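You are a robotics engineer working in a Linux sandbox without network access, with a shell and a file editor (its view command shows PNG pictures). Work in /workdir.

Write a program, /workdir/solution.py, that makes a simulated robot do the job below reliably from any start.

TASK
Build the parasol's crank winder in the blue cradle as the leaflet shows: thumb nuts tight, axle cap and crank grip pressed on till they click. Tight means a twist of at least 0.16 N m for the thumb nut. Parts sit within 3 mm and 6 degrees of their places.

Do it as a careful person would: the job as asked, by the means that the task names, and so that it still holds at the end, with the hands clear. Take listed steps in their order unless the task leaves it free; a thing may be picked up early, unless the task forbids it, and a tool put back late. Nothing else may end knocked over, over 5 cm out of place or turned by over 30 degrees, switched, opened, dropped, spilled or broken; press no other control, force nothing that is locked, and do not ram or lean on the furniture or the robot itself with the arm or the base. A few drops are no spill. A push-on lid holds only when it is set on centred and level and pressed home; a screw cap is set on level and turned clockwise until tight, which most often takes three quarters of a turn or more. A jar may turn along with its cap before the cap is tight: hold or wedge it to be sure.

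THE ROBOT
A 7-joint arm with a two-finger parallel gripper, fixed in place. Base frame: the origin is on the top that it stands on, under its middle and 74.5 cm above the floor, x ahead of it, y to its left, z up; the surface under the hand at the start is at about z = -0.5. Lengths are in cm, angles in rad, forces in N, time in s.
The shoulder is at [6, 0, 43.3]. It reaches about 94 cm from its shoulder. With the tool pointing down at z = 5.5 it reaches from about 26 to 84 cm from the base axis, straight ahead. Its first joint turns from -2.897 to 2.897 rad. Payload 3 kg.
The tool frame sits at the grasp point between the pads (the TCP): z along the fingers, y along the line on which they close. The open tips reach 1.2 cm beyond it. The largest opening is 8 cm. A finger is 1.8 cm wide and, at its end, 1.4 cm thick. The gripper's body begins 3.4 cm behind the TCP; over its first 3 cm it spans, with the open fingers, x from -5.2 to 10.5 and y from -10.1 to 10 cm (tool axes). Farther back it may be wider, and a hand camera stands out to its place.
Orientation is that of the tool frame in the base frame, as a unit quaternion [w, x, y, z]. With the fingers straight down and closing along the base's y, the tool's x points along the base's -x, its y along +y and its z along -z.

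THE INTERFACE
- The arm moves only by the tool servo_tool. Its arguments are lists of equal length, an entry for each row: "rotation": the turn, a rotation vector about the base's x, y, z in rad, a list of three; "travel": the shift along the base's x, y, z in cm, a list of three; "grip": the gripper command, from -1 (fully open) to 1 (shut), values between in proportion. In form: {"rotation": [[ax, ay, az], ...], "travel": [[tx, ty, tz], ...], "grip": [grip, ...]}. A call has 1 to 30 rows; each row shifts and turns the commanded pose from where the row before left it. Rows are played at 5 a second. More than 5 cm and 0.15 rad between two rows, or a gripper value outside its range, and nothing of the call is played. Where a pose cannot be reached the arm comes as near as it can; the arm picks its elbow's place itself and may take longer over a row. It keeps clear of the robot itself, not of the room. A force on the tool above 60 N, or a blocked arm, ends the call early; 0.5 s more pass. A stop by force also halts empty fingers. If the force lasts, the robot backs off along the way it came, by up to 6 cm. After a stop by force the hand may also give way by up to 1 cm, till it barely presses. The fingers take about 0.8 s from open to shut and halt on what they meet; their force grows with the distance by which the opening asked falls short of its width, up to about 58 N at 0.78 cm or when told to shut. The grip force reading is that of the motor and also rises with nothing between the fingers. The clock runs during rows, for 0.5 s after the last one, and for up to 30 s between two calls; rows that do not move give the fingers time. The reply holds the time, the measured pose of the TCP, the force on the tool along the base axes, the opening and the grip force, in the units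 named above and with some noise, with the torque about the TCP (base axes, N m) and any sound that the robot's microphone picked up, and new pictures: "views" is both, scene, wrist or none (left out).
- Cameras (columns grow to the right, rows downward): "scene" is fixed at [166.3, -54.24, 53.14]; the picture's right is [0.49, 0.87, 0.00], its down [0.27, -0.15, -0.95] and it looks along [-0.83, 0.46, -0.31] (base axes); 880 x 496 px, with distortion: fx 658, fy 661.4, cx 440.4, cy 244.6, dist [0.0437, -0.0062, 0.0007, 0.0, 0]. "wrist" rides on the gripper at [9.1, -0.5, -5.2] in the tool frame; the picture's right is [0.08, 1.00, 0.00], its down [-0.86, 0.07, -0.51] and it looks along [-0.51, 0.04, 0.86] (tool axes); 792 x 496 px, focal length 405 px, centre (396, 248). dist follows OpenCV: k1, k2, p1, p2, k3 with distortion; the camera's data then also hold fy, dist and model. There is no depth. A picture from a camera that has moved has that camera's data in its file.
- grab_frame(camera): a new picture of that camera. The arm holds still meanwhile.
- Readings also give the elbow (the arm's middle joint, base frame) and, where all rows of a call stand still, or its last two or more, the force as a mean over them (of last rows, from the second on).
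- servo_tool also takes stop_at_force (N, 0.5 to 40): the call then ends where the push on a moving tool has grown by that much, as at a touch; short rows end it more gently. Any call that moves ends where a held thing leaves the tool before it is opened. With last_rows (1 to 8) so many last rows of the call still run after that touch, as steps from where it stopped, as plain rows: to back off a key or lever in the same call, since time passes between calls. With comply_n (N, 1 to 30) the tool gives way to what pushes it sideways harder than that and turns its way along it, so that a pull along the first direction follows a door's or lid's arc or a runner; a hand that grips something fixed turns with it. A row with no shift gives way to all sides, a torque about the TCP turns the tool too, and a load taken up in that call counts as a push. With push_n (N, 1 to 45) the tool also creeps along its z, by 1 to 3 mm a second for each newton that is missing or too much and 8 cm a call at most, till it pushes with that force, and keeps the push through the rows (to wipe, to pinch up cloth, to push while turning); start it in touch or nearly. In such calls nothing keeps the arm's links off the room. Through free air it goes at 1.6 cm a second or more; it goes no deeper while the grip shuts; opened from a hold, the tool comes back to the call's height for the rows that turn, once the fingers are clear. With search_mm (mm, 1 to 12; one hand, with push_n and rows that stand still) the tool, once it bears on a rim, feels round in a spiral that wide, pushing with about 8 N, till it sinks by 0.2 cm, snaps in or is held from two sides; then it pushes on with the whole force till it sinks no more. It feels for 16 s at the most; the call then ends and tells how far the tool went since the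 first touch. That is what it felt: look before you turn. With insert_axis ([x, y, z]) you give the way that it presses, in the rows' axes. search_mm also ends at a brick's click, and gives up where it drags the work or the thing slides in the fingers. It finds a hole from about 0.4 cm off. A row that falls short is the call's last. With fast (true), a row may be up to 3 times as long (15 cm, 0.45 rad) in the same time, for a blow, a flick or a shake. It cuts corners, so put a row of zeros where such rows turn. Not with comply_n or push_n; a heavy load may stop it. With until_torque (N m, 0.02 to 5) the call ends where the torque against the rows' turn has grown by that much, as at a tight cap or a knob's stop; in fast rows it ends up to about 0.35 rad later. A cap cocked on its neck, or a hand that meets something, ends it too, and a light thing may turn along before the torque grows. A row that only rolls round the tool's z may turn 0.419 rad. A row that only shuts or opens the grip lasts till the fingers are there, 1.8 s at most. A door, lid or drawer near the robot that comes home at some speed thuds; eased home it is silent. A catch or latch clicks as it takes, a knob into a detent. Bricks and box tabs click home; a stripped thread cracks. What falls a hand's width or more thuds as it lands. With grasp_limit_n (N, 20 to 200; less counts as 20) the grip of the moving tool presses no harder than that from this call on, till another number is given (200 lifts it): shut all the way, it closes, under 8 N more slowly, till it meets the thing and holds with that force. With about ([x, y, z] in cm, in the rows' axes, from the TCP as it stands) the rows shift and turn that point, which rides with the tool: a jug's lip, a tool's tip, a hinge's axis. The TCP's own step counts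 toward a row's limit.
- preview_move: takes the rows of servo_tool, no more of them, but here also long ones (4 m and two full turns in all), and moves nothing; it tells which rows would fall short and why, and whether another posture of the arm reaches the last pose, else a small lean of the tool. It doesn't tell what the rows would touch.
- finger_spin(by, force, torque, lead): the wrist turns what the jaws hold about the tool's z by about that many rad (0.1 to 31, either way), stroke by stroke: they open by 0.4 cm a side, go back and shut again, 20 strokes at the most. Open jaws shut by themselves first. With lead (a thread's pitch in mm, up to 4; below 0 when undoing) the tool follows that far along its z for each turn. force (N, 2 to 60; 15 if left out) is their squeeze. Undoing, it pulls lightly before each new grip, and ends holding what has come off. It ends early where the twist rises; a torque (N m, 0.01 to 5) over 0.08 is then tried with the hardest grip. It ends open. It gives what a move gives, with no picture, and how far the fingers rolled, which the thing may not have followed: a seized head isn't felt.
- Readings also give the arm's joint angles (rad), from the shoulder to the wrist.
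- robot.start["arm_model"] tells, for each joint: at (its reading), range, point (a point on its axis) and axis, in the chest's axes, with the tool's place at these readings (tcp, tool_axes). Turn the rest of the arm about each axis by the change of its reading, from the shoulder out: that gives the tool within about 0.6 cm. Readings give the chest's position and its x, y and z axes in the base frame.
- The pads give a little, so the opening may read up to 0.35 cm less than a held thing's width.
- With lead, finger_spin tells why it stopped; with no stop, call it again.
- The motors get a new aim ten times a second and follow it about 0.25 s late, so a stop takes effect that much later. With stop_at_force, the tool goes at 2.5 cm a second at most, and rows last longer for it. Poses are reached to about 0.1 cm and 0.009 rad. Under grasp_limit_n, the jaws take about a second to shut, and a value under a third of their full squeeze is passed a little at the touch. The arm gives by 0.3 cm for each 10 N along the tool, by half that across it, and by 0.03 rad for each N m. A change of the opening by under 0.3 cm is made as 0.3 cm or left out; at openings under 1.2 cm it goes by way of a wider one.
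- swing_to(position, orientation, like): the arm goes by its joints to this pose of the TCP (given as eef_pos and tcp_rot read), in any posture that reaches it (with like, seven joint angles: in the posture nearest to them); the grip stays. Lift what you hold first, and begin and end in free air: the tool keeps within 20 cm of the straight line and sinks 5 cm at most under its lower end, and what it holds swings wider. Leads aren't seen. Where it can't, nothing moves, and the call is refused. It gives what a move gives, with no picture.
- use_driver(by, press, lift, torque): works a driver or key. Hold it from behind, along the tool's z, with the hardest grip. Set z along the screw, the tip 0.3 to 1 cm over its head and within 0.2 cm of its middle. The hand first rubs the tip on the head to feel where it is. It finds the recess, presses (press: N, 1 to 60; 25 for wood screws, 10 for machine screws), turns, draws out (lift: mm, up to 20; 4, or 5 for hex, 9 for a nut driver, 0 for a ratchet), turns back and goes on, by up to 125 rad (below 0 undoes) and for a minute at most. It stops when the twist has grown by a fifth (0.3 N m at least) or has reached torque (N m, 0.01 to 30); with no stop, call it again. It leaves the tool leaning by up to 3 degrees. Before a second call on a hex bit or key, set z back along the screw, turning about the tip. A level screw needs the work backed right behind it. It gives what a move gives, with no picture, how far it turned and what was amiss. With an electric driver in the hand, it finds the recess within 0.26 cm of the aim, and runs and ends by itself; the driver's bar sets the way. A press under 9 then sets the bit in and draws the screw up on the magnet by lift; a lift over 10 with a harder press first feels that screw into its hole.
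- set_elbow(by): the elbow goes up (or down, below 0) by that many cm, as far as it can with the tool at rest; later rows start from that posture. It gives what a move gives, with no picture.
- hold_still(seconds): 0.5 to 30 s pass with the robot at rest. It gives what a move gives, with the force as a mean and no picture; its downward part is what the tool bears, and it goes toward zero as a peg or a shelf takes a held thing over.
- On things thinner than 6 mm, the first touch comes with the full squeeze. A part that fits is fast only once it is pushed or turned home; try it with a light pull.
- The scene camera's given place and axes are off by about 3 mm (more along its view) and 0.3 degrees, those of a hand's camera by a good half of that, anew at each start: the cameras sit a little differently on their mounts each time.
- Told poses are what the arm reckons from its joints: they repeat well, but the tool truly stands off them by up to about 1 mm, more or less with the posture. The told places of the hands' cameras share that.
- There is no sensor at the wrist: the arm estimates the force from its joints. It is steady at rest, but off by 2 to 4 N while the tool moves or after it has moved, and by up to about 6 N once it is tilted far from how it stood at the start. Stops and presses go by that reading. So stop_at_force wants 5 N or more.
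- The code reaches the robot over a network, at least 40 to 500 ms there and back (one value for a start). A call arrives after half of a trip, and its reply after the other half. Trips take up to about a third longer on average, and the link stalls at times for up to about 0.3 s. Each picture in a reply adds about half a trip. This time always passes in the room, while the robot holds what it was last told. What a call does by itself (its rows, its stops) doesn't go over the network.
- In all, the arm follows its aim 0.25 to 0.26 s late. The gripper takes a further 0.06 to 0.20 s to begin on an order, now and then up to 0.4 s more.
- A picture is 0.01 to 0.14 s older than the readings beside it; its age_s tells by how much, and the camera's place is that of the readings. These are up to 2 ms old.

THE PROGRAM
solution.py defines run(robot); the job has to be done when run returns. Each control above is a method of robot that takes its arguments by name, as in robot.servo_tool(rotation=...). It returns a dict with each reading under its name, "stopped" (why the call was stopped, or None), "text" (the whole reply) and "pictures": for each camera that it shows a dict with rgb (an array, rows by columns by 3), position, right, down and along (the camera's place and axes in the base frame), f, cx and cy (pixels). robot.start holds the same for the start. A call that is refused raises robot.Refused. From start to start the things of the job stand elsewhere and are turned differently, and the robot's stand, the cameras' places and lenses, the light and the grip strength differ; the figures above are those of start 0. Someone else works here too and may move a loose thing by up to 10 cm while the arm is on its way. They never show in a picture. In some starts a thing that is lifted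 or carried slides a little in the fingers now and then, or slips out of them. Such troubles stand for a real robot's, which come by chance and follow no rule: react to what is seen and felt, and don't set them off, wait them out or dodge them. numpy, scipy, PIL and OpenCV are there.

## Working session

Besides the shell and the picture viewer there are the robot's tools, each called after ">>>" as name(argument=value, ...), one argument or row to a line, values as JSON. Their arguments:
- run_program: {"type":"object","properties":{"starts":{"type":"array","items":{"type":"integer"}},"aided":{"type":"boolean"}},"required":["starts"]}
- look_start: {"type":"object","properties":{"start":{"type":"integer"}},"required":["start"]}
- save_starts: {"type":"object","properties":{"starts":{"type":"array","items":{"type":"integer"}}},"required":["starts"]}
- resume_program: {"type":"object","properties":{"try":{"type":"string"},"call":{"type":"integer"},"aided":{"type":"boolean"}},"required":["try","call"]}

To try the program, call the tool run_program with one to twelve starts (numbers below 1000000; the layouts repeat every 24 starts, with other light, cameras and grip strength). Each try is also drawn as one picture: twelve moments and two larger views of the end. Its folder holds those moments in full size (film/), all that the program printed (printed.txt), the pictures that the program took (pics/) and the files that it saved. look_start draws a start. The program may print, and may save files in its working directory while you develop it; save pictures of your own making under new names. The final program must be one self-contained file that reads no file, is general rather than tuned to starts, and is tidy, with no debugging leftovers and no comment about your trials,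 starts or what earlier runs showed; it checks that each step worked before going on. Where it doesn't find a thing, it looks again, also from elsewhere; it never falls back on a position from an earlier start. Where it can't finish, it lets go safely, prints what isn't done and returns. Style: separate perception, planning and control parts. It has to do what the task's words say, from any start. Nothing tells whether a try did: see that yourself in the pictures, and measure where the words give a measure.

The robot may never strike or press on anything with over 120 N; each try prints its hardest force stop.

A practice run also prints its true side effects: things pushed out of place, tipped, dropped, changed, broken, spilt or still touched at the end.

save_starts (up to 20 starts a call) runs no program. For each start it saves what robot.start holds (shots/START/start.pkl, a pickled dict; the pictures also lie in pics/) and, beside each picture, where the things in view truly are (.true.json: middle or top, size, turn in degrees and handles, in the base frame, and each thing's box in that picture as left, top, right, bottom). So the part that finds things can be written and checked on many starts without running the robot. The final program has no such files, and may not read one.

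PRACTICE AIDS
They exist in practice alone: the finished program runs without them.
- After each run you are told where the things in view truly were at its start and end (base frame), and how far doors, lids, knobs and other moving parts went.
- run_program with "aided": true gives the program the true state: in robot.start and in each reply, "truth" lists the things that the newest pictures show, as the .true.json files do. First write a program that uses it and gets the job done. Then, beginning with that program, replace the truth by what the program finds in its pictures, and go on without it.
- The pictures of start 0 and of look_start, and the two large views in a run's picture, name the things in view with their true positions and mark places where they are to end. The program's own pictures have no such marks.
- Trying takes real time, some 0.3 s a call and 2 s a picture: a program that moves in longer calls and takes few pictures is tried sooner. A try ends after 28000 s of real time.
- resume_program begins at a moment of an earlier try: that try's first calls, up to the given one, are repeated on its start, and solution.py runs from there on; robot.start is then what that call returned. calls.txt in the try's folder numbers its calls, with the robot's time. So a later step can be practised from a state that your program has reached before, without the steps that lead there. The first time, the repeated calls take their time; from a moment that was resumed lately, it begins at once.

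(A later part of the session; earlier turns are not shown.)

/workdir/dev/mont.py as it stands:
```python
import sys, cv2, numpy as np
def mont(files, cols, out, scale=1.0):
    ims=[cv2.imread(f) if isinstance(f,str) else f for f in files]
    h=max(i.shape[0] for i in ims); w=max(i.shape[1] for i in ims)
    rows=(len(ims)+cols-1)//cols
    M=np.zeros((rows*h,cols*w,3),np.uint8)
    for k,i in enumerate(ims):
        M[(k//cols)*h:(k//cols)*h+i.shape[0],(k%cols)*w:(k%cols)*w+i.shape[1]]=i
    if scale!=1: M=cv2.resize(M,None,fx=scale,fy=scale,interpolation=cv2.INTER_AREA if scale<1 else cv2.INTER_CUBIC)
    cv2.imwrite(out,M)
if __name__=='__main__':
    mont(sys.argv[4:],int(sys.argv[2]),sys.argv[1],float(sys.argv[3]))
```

>>> run_program(
  starts=[3,23],
  aided=true,
)

```text
start 3: the program ran to its end; ended at 241 s after 167 calls; force stops 0; side effects: none; picture: runs/010_start3/film.png
truly, at the start (base frame, cm): green winder case middle [41.9, -18.8, 2.8], turned 141.0 degrees; brass bush middle [51.3, 42.5, 0.2], turned 44.0 degrees; hex axle middle [44.7, 0.4, 4.0], turned 67.0 degrees; cord spool middle [23.9, 13.4, 0.3], turned 167.0 degrees; ratchet wheel middle [62.2, 44.8, 0.2], turned -62.0 degrees; red pawl middle [37.4, 34.9, 0.1], turned 14.0 degrees; green hood middle [74.0, 43.7, 2.0], turned -174.0 degrees; brass bush middle [56.4, 17.3, 0.2], turned 122.0 degrees; crank arm middle [32.8, 30.7, 0.9], turned 36.0 degrees; thumb nut middle [40.6, 45.7, 0.2], turned -96.0 degrees; thumb nut middle [27.7, 22.3, 0.2], turned -150.0 degrees; red axle cap middle [65.2, 34.0, 0.3], turned -76.0 degrees; crank grip middle [49.5, 35.8, 0.6], turned -161.0 degrees; leaflet middle [71.1, 2.9, 13.8], turned -126.0 degrees; wooden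 axle block middle [44.7, 0.4, 0.8], turned -139.0 degrees
truly, at the end (base frame, cm): green winder case middle [41.9, -18.8, 2.8], turned 141.0 degrees; brass bush middle [51.3, 42.5, 0.2], turned 44.0 degrees; hex axle middle [44.7, 0.4, 4.0], turned 67.0 degrees; cord spool middle [23.9, 13.4, 0.3], turned 167.0 degrees; ratchet wheel middle [62.2, 44.8, 0.2], turned -62.0 degrees; red pawl middle [37.4, 34.9, 0.1], turned 14.0 degrees; green hood middle [74.0, 43.7, 2.0], turned -174.0 degrees; brass bush middle [56.4, 17.3, 0.2], turned 122.0 degrees; crank arm middle [32.8, 30.7, 0.9], turned 36.0 degrees; thumb nut middle [40.6, 45.7, 0.2], turned -96.0 degrees; thumb nut middle [27.7, 22.3, 0.2], turned -150.0 degrees; red axle cap middle [65.2, 34.0, 0.3], turned -76.0 degrees; crank grip middle [49.5, 35.8, 0.6], turned -161.0 degrees; leaflet middle [71.1, 2.9, 13.8], turned -126.0 degrees; wooden axle block middle [44.7, 0.4, 0.8], turned -139.0 degrees
red pawl 0 [41.9  39.83  3.87] [41.85, 39.93, 3.79]
red pawl 1 [39.53 32.92  4.3 ] [39.51, 33.0, 4.31]
red pawl 2 [36.14 33.43  4.19] [36.17, 33.36, 4.17]
red pawl 3 [35.27 36.88  4.3 ] [35.24, 36.78, 4.29]
red pawl 4 [35.42 32.77  4.3 ] [35.39, 32.76, 4.32]
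brass bush 0 [62.73 19.42  3.97] [62.67, 19.4, 3.93]
brass bush 1 [57.34 14.42  4.18] [57.36, 14.4, 4.13]
brass bush 2 [56.16 17.17  2.79] [56.13, 17.25, 2.81]
brass bush 3 [55.46 20.18  4.18] [55.41, 20.13, 4.15]
brass bush 4 [53.52 16.36  4.18] [53.42, 16.35, 4.19]
crank arm 0 [37.22 35.69  4.67] [37.18, 35.61, 4.66]
crank arm 1 [35.05 28.67  4.88] [35.09, 28.72, 4.9]
crank arm 2 [32.17 29.91  4.15] [32.19, 29.89, 4.13]
crank arm 3 [30.55 32.73  4.88] [30.59, 32.72, 4.86]
crank arm 4 [30.77 28.45  4.88] [30.77, 28.41, 4.9]
green winder case 0 [ 47.75 -21.92   7.82] [47.7, -21.87, 7.83]
green winder case 1 [ 40.74 -20.91   7.87] [40.78, -20.87, 7.85]
green winder case 2 [ 39.17 -17.43   7.89] [39.19, -17.38, 7.87]
green winder case 3 [ 43.06 -16.69   7.87] [43.01, -16.66, 7.85]
green winder case 4 [ 39.79 -17.64   7.87] [40.57, -17.28, 10.98]
crank grip 0 [54.68 40.    4.37] [54.7, 40.04, 4.38]
crank grip 1 [51.39 33.43  4.58] [51.42, 33.41, 4.6]
crank grip 2 [48.75 35.12  3.85] [48.73, 35.04, 3.86]
crank grip 3 [47.61 38.17  4.58] [47.63, 38.12, 4.54]
crank grip 4 [47.13 33.91  4.58] [47.14, 33.9, 4.55]
hex axle 0 [51.29  0.42 10.02] [51.3, 0.44, 10.06]
hex axle 1 [44.67 -1.51  9.93] [44.73, -1.54, 9.82]
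hex axle 2 [40.72  0.31  9.93] [40.68, 0.27, 9.85]
hex axle 3 [44.73  2.31  9.93] [44.66, 2.29, 9.89]
hex axle 4 [42.79  0.43  9.93] [42.85, 0.34, 13.02]
thumb nut 0 [44.67 50.99  3.97] [44.65, 50.94, 3.94]
thumb nut 1 [42.99 43.83  4.18] [42.94, 43.91, 4.15]
thumb nut 2 [40.59 45.61  2.62] [40.55, 45.61, 2.59]
thumb nut 3 [38.21 47.57  4.18] [38.16, 47.59, 4.17]
thumb nut 4 [38.73 43.31  4.18] [38.75, 43.32, 4.18]
red axle cap 0 [70.94 37.24  6.32] [70.84, 37.09, 6.48]
red axle cap 1 [66.67 31.35  4.28] [66.71, 31.42, 4.22]
red axle cap 2 [64.83 33.73  3.05] [64.77, 33.78, 3.09]
red axle cap 3 [64.29 35.68  6.23] [64.24, 35.67, 6.22]
red axle cap 4 [62.55 32.53  4.28] [62.52, 32.48, 4.23]
dict_keys(['stopped', 'text', 'taken', 'truth', 'pictures']) taken

start 23: the program ran to its end; ended at 263 s after 188 calls; force stops 1, the hardest at 60 N; side effects: none; picture: runs/010_start23/film.png
truly, at the start (base frame, cm): green winder case middle [84.5, 22.6, 2.5], turned -50.0 degrees; brass bush middle [33.5, 8.0, 0.0], turned -136.0 degrees; hex axle middle [64.1, 21.1, 3.8], turned 36.0 degrees; cord spool middle [42.0, -12.4, 0.1], turned 39.0 degrees; ratchet wheel middle [32.5, -5.3, -0.1], turned 0.0 degrees; red pawl middle [42.7, -0.6, -0.2], turned 69.0 degrees; green hood middle [32.5, 14.8, 1.7], turned 178.0 degrees; brass bush middle [48.6, 17.3, 0.0], turned -26.0 degrees; crank arm middle [56.7, -10.7, 0.7], turned -15.0 degrees; thumb nut middle [20.4, 30.0, -0.1], turned 124.0 degrees; thumb nut middle [51.6, -2.7, -0.1], turned 123.0 degrees; red axle cap middle [44.0, 22.3, 0.0], turned -173.0 degrees; crank grip middle [46.0, -7.2, 0.4], turned 95.0 degrees; leaflet middle [49.5, 36.5, 13.0], turned -3.0 degrees; wooden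 axle block middle [64.1, 21.1, 0.6], turned 6.0 degrees
truly, at the end (base frame, cm): green winder case middle [84.5, 22.6, 2.5], turned -50.0 degrees; brass bush middle [33.5, 8.0, 0.0], turned -136.0 degrees; hex axle middle [64.1, 21.1, 3.8], turned 36.0 degrees; cord spool middle [42.0, -12.4, 0.1], turned 39.0 degrees; ratchet wheel middle [32.5, -5.3, -0.1], turned 0.0 degrees; red pawl middle [42.7, -0.6, -0.2], turned 69.0 degrees; green hood middle [32.5, 14.8, 1.7], turned 178.0 degrees; brass bush middle [48.6, 17.3, 0.0], turned -26.0 degrees; crank arm middle [56.7, -10.7, 0.7], turned -15.0 degrees; thumb nut middle [20.4, 30.0, -0.1], turned 124.0 degrees; thumb nut middle [51.6, -2.7, -0.1], turned 123.0 degrees; red axle cap middle [44.0, 22.3, 0.0], turned -173.0 degrees; crank grip middle [46.0, -7.2, 0.4], turned 95.0 degrees; leaflet middle [49.5, 37.0, 13.0], turned -3.0 degrees; wooden axle block middle [64.1, 21.1, 0.6], turned 6.0 degrees
5, 2.79]
brass bush 3 [48.   20.37  3.82] [48.01, 20.35, 3.82]
brass bush 4 [45.76 16.8   4.26] [45.79, 16.81, 4.26]
thumb nut 0 [58.21 -3.7   4.01] [58.12, -3.64, 3.93]
thumb nut 1 [50.82 -5.61  3.94] [50.79, -5.57, 3.79]
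thumb nut 2 [49.86 -3.2   3.66] [49.83, -3.27, 3.63]
thumb nut 3 [52.38  0.33  3.72] [52.34, 0.41, 3.68]
thumb nut 4 [48.57 -1.92  3.72] [48.51, -1.94, 3.7]
crank arm 0 [ 63.11 -12.67   4.31] [63.12, -12.61, 4.36]
crank arm 1 [ 55.48 -13.58   4.52] [55.42, -13.5, 4.53]
crank arm 2 [ 55.45 -11.05   3.96] [55.44, -11.04, 3.99]
crank arm 3 [57.92 -7.82  4.52] [57.83, -7.8, 4.49]
crank arm 4 [53.82 -9.48  4.52] [53.74, -9.41, 4.43]
STOP stopped in row 5: the force on the tool passed its limit at 60 N (the readings are from after the stop); the commanded pose is now the measured one
red axle cap 0 [50.06 25.16  3.61] [50.21, 25.35, 10.3]
red axle cap 1 [45.03 19.35  3.82] [45.02, 19.44, 3.81]
red axle cap 2 [40.75 19.69  5.94] [40.77, 19.71, 5.92]
red axle cap 3 [42.97 25.25  3.82] [42.95, 25.23, 3.89]
red axle cap 4 [42.12 21.9   5.99] [42.05, 21.91, 6.01]
crank grip 0 [52.46 -8.98  4.01] [52.53, -8.99, 4.02]
crank grip 1 [ 44.86 -10.12   4.22] [44.83, -10.05, 4.29]
crank grip 2 [44.76 -7.59  3.66] [44.76, -7.65, 3.65]
crank grip 3 [47.14 -4.28  4.22] [47.09, -4.31, 4.2]
crank grip 4 [43.08 -6.06  4.22] [43.02, -6.09, 4.21]
cord spool 0 [ 48.11 -15.14   3.96] [47.98, -15.04, 3.98]
cord spool 1 [ 40.43 -15.11   3.92] [40.41, -15.1, 3.85]
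cord spool 2 [ 40.36 -12.47   3.7 ] [40.39, -12.48, 3.67]
cord spool 3 [43.57 -9.69  3.92] [43.53, -9.71, 3.93]
cord spool 4 [ 39.29 -10.83   3.92] [40.29, -10.41, 6.91]
red pawl 0 [49.36 -1.31  3.66] [49.35, -1.27, 3.68]
red pawl 1 [42.05 -3.66  3.62] [42.01, -3.72, 3.59]
red pawl 2 [41.16 -1.18  3.4 ] [41.18, -1.27, 3.34]
red pawl 3 [43.35  2.46  3.62] [43.36, 2.53, 3.65]
red pawl 4 [39.64  0.05  3.62] [40.36, 0.73, 6.54]
hex axle 0 [70.5  22.78  9.91] [70.48, 22.73, 9.88]
hex axle 1 [64.15 19.18  9.79] [64.18, 19.21, 9.78]
hex axle 2 [60.43 19.12  9.74] [60.46, 19.12, 9.7]
hex axle 3 [64.05 23.02  9.79] [64.03, 23.03, 9.82]
hex axle 4 [62.18 21.05  9.79] [62.19, 20.93, 9.75]
green hood 0 [38.6  17.52  6.06] [38.62, 17.54, 6.03]
green hood 1 [33.35 12.04  5.96] [33.37, 12.06, 5.96]
green hood 2 [30.81 13.17  5.97] [30.83, 13.17, 5.95]
green hood 3 [31.65 17.56  5.96] [31.65, 17.56, 5.97]
green hood 4 [29.74 13.95  5.96] [30.33, 15.12, 8.95]
dict_keys(['stopped', 'text', 'taken', 'truth', 'pictures']) taken
```

```bash
cd /workdir && cat > dev/crops.py <<'EOF'
import pickle,cv2,numpy as np,sys
sys.path.insert(0,'/workdir/dev')
from mont import mont
def proj(p,P):
    d=np.asarray(P)-p['position']; z=d@p['along']
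    return np.stack([p['cx']+p['f']*(d@p['right'])/z,p['cy']+p['f']*(d@p['down'])/z],-1),z
def crops(run,names,size=320,ks=None):
    L=pickle.load(open(f'/workdir/runs/{run}/views.pkl','rb')); out=[]
    for n in names:
        for k,v in enumerate([v for v in L if v['name']==n]):
            if ks and k not in ks: continue
            uv,z=proj(v['pic'],v['truth']['centre']); h=int(max(v['truth']['size'])*0.72*v['pic']['f']/z)
            cr=cv2.getRectSubPix(np.ascontiguousarray(v['pic']['rgb'][...,::-1]),(2*h,2*h),tuple(map(float,uv)))[::-1,::-1]
            cr=(255*(cr/255.)**0.7).astype(np.uint8)
            out.append(cv2.resize(cr,(size,size),interpolation=cv2.INTER_CUBIC))
    return out
EOF
python3 - <<'EOF'
import sys; sys.path.insert(0,'/workdir/dev')
from crops import *
mont(crops('010_start3',['red pawl','brass bush','crank grip','thumb nut']),5,'/workdir/view/m1.png')
mont(crops('010_start3',['red axle cap','crank arm','hex axle'])+crops('010_start23',['cord spool']),5,'/workdir/view/m2.png')
mont(crops('010_start3',['green winder case'],530,[0,1,3])+crops('010_start23',['green hood'],530,[0,1,2]),3,'/workdir/view/m3.png')
EOF
```

```text
(no output)
```

View /workdir/view/m1.png

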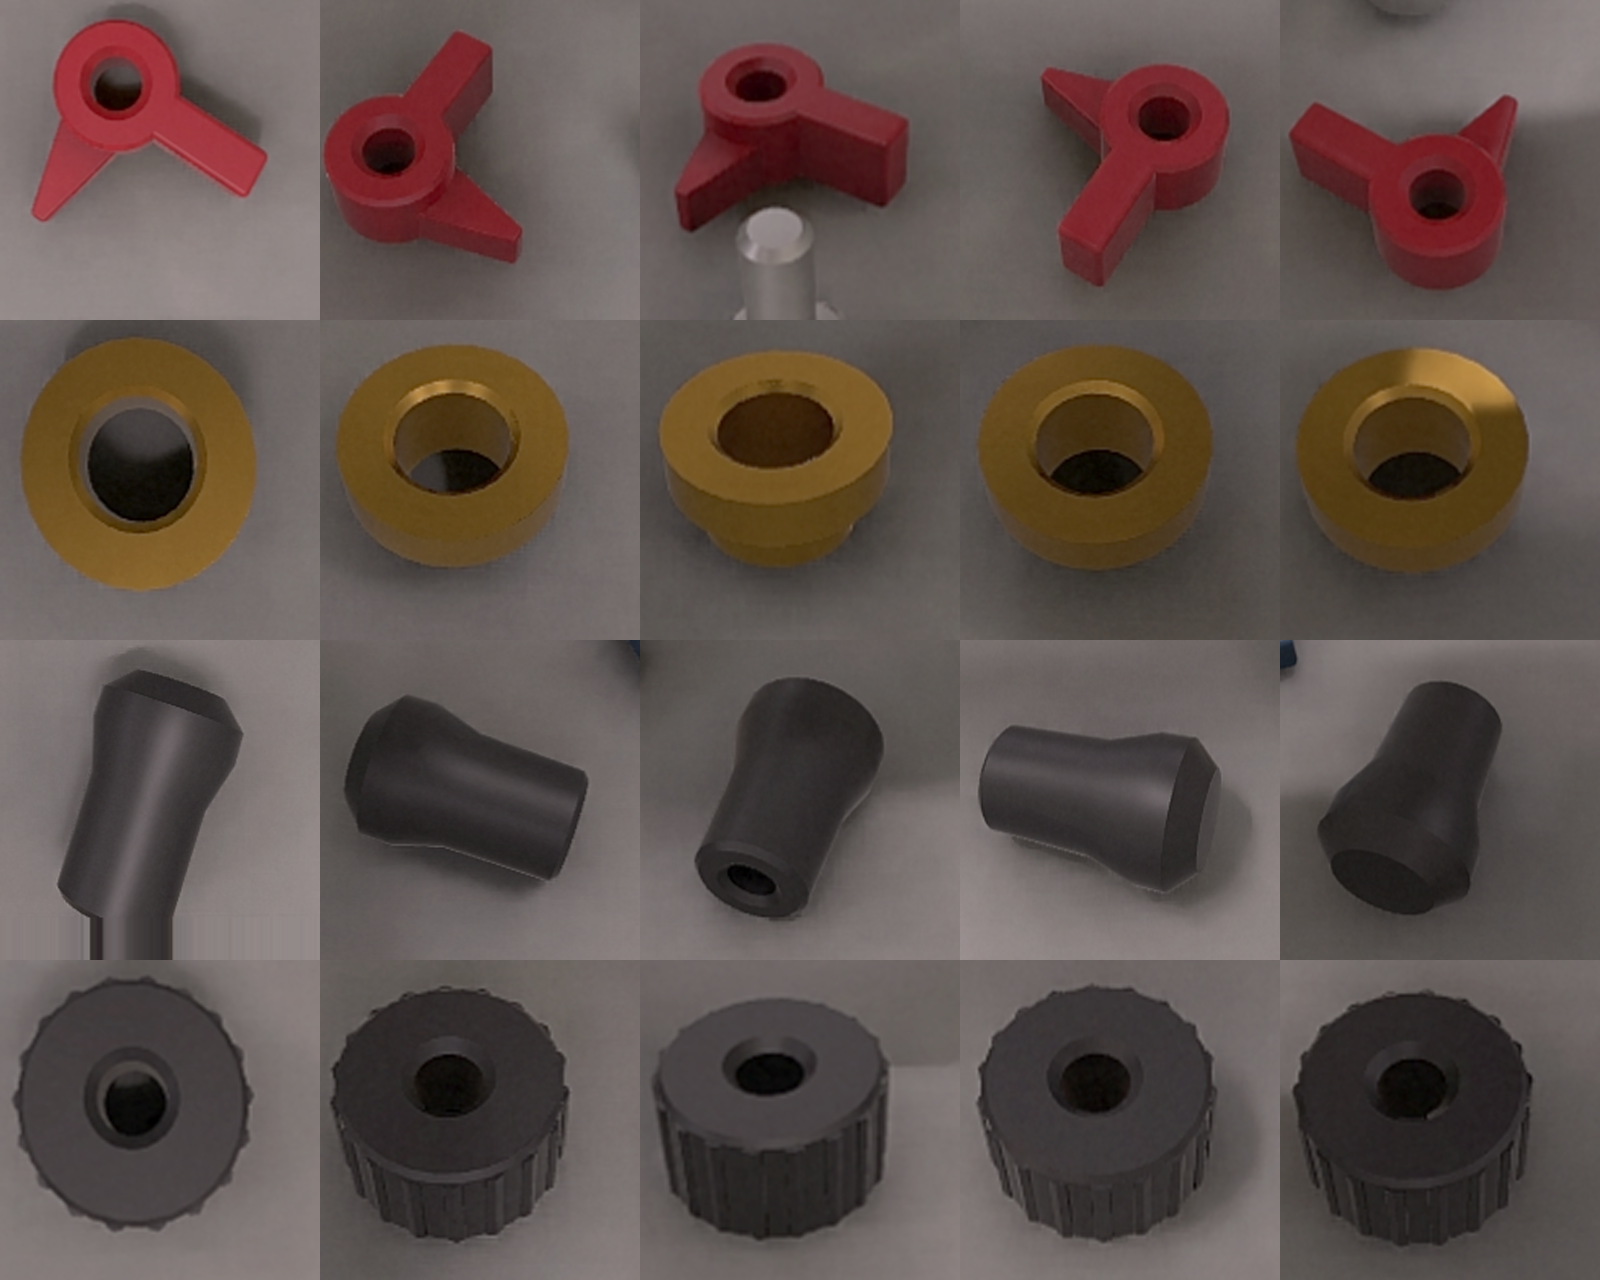

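View /workdir/view/m2.png

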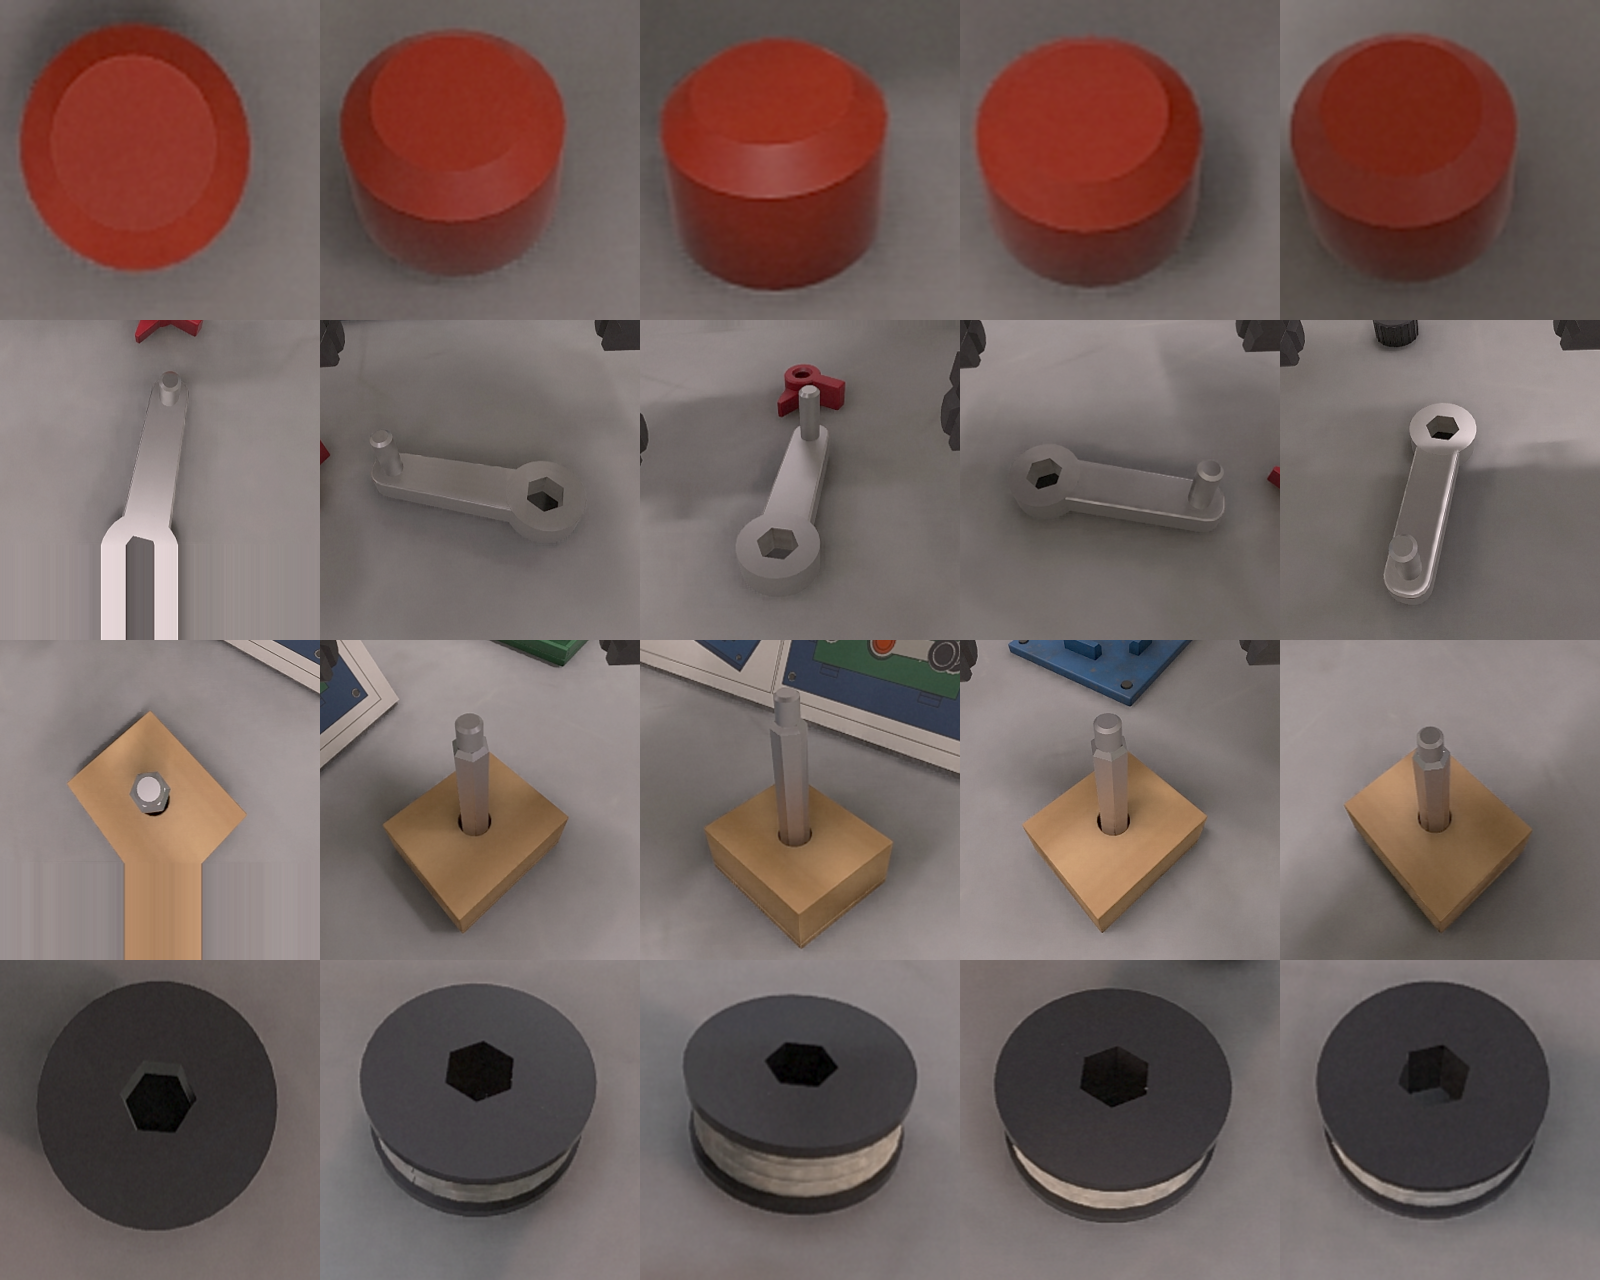

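View /workdir/view/m3.png

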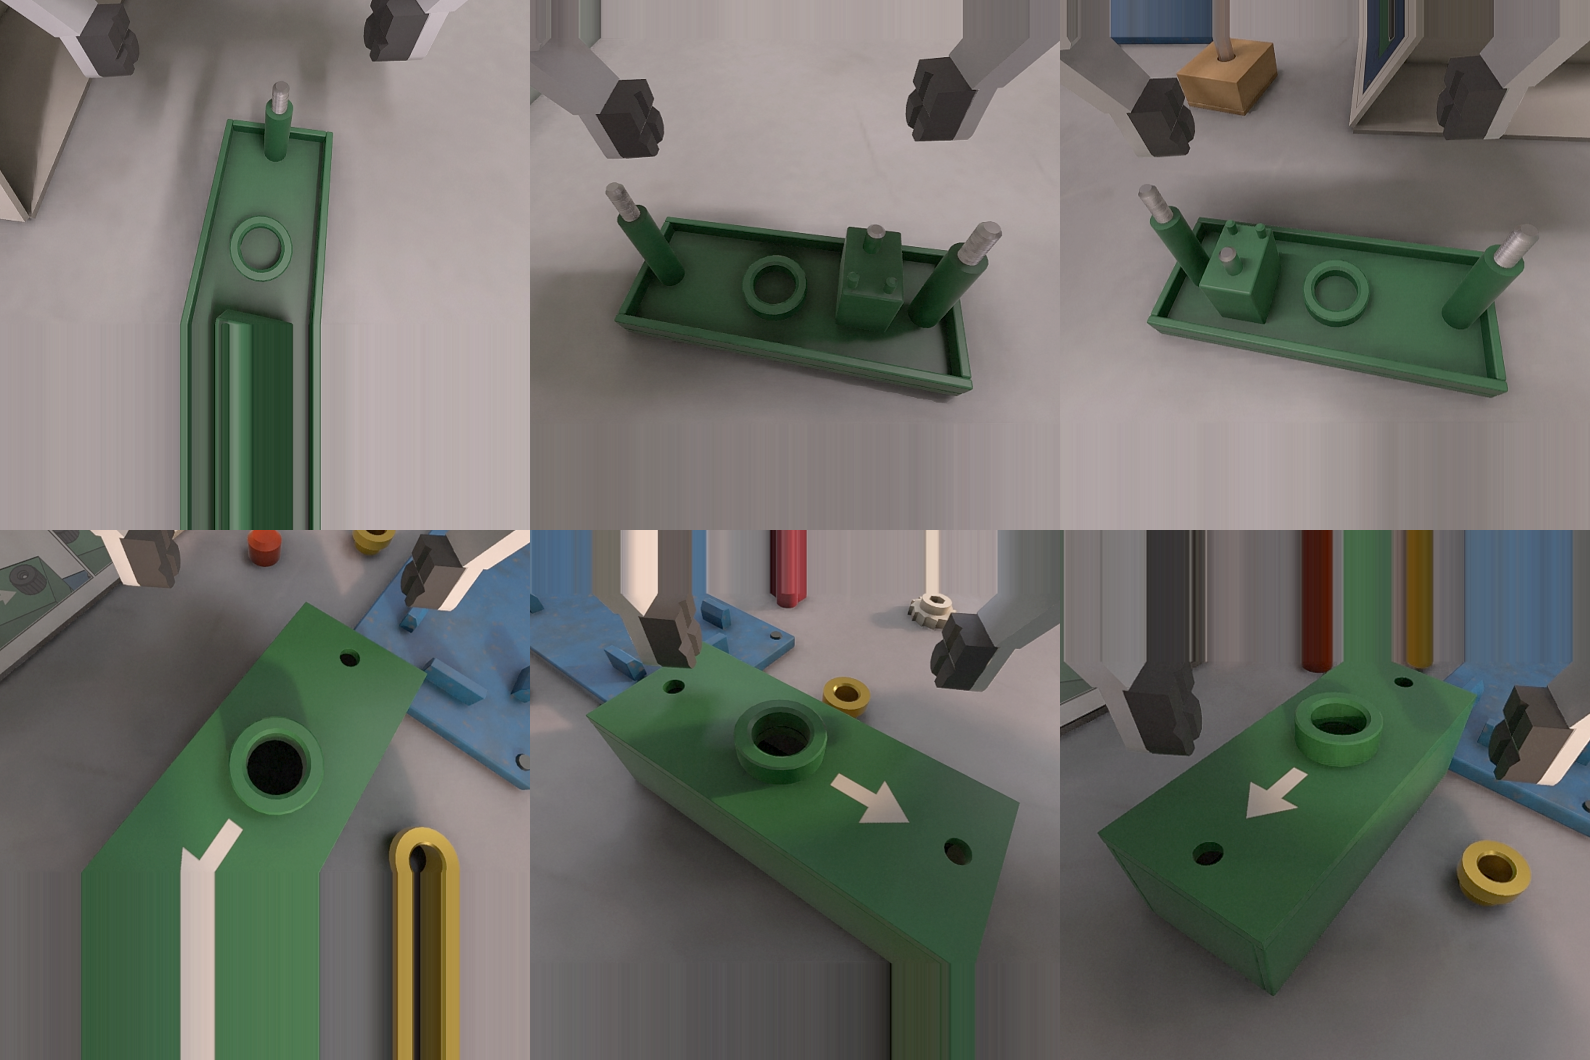

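```bash
cd /workdir && cat > dev/rect.py <<'EOF'
import sys; sys.path.insert(0,'/workdir/dev')
from crops import *
def rect(pic,c,yaw,z,hw,hh,ppc,step=0.5):
    xs=np.arange(-hw,hw,1/ppc); ys=np.arange(hh,-hh,-1/ppc); X,Y=np.meshgrid(xs,ys)
    cs,sn=np.cos(yaw),np.sin(yaw)
    P=np.stack([c[0]+cs*X-sn*Y,c[1]+sn*X+cs*Y,0*X+z],-1)
    uv,_=proj(pic,P); im=cv2.remap(np.ascontiguousarray(pic['rgb'][...,::-1]),uv.astype(np.float32),None,cv2.INTER_CUBIC)
    im=(255*(im/255.)**0.7).astype(np.uint8)
    for x in np.arange(-20,20,step):
        for y in np.arange(-20,20,step):
            u,v=int(round((x+hw)*ppc)),int(round((hh-y)*ppc))
            big=abs(x-round(x))<1e-6 and abs(y-round(y))<1e-6
            cv2.circle(im,(u,v),3 if (abs(x)+abs(y))<1e-6 else 1 if big else 0,(255,255,0),-1)
    return im
def view(run,n,k): return [v for v in pickle.load(open(f'/workdir/runs/{run}/views.pkl','rb')) if v['name']==n][k]
def rv(run,n,k,h,hw,hh,ppc,**kw):
    v=view(run,n,k); t=v['truth']; return rect(v['pic'],t['centre'],np.radians(t['yaw']),t['foot_top_z'][0]+h,hw,hh,ppc,**kw)
EOF
python3 - <<'EOF'
import sys; sys.path.insert(0,'/workdir/dev')
from rect import *
A,B='010_start3','010_start23'
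v=view(B,'cord spool',1)
best=None
for w in pickle.load(open(f'/workdir/runs/{B}/views.pkl','rb')):
    uv,z=proj(w['pic'],[32.5,-5.3,0])
    if 40<uv[0]<750 and 40<uv[1]<400 and z>0 and (best is None or z<best[0]): best=(z,w)
print(best[0])
r1=np.hstack([rv(A,'red pawl',0,1.1,2,2,100),rv(A,'crank grip',1,1.4,2,2,100),rv(B,'cord spool',0,1.6,2,2,100),rect(best[1]['pic'],[32.5,-5.3],0,-0.7+0.6,2,2,100)])
r2=np.hstack([rv(A,'green winder case',3,1.2,8,3.5,50),rv(A,'green winder case',3,3.3,8,3.5,50)])
r3=np.hstack([rv(B,'green hood',1,4.0,8,3.5,50),rv(A,'crank arm',4,0.9,4,1.75,100)])
cv2.imwrite('/workdir/view/m1.png',np.vstack([r1,r2,r3]))
EOF
```

```text
13.355943
```

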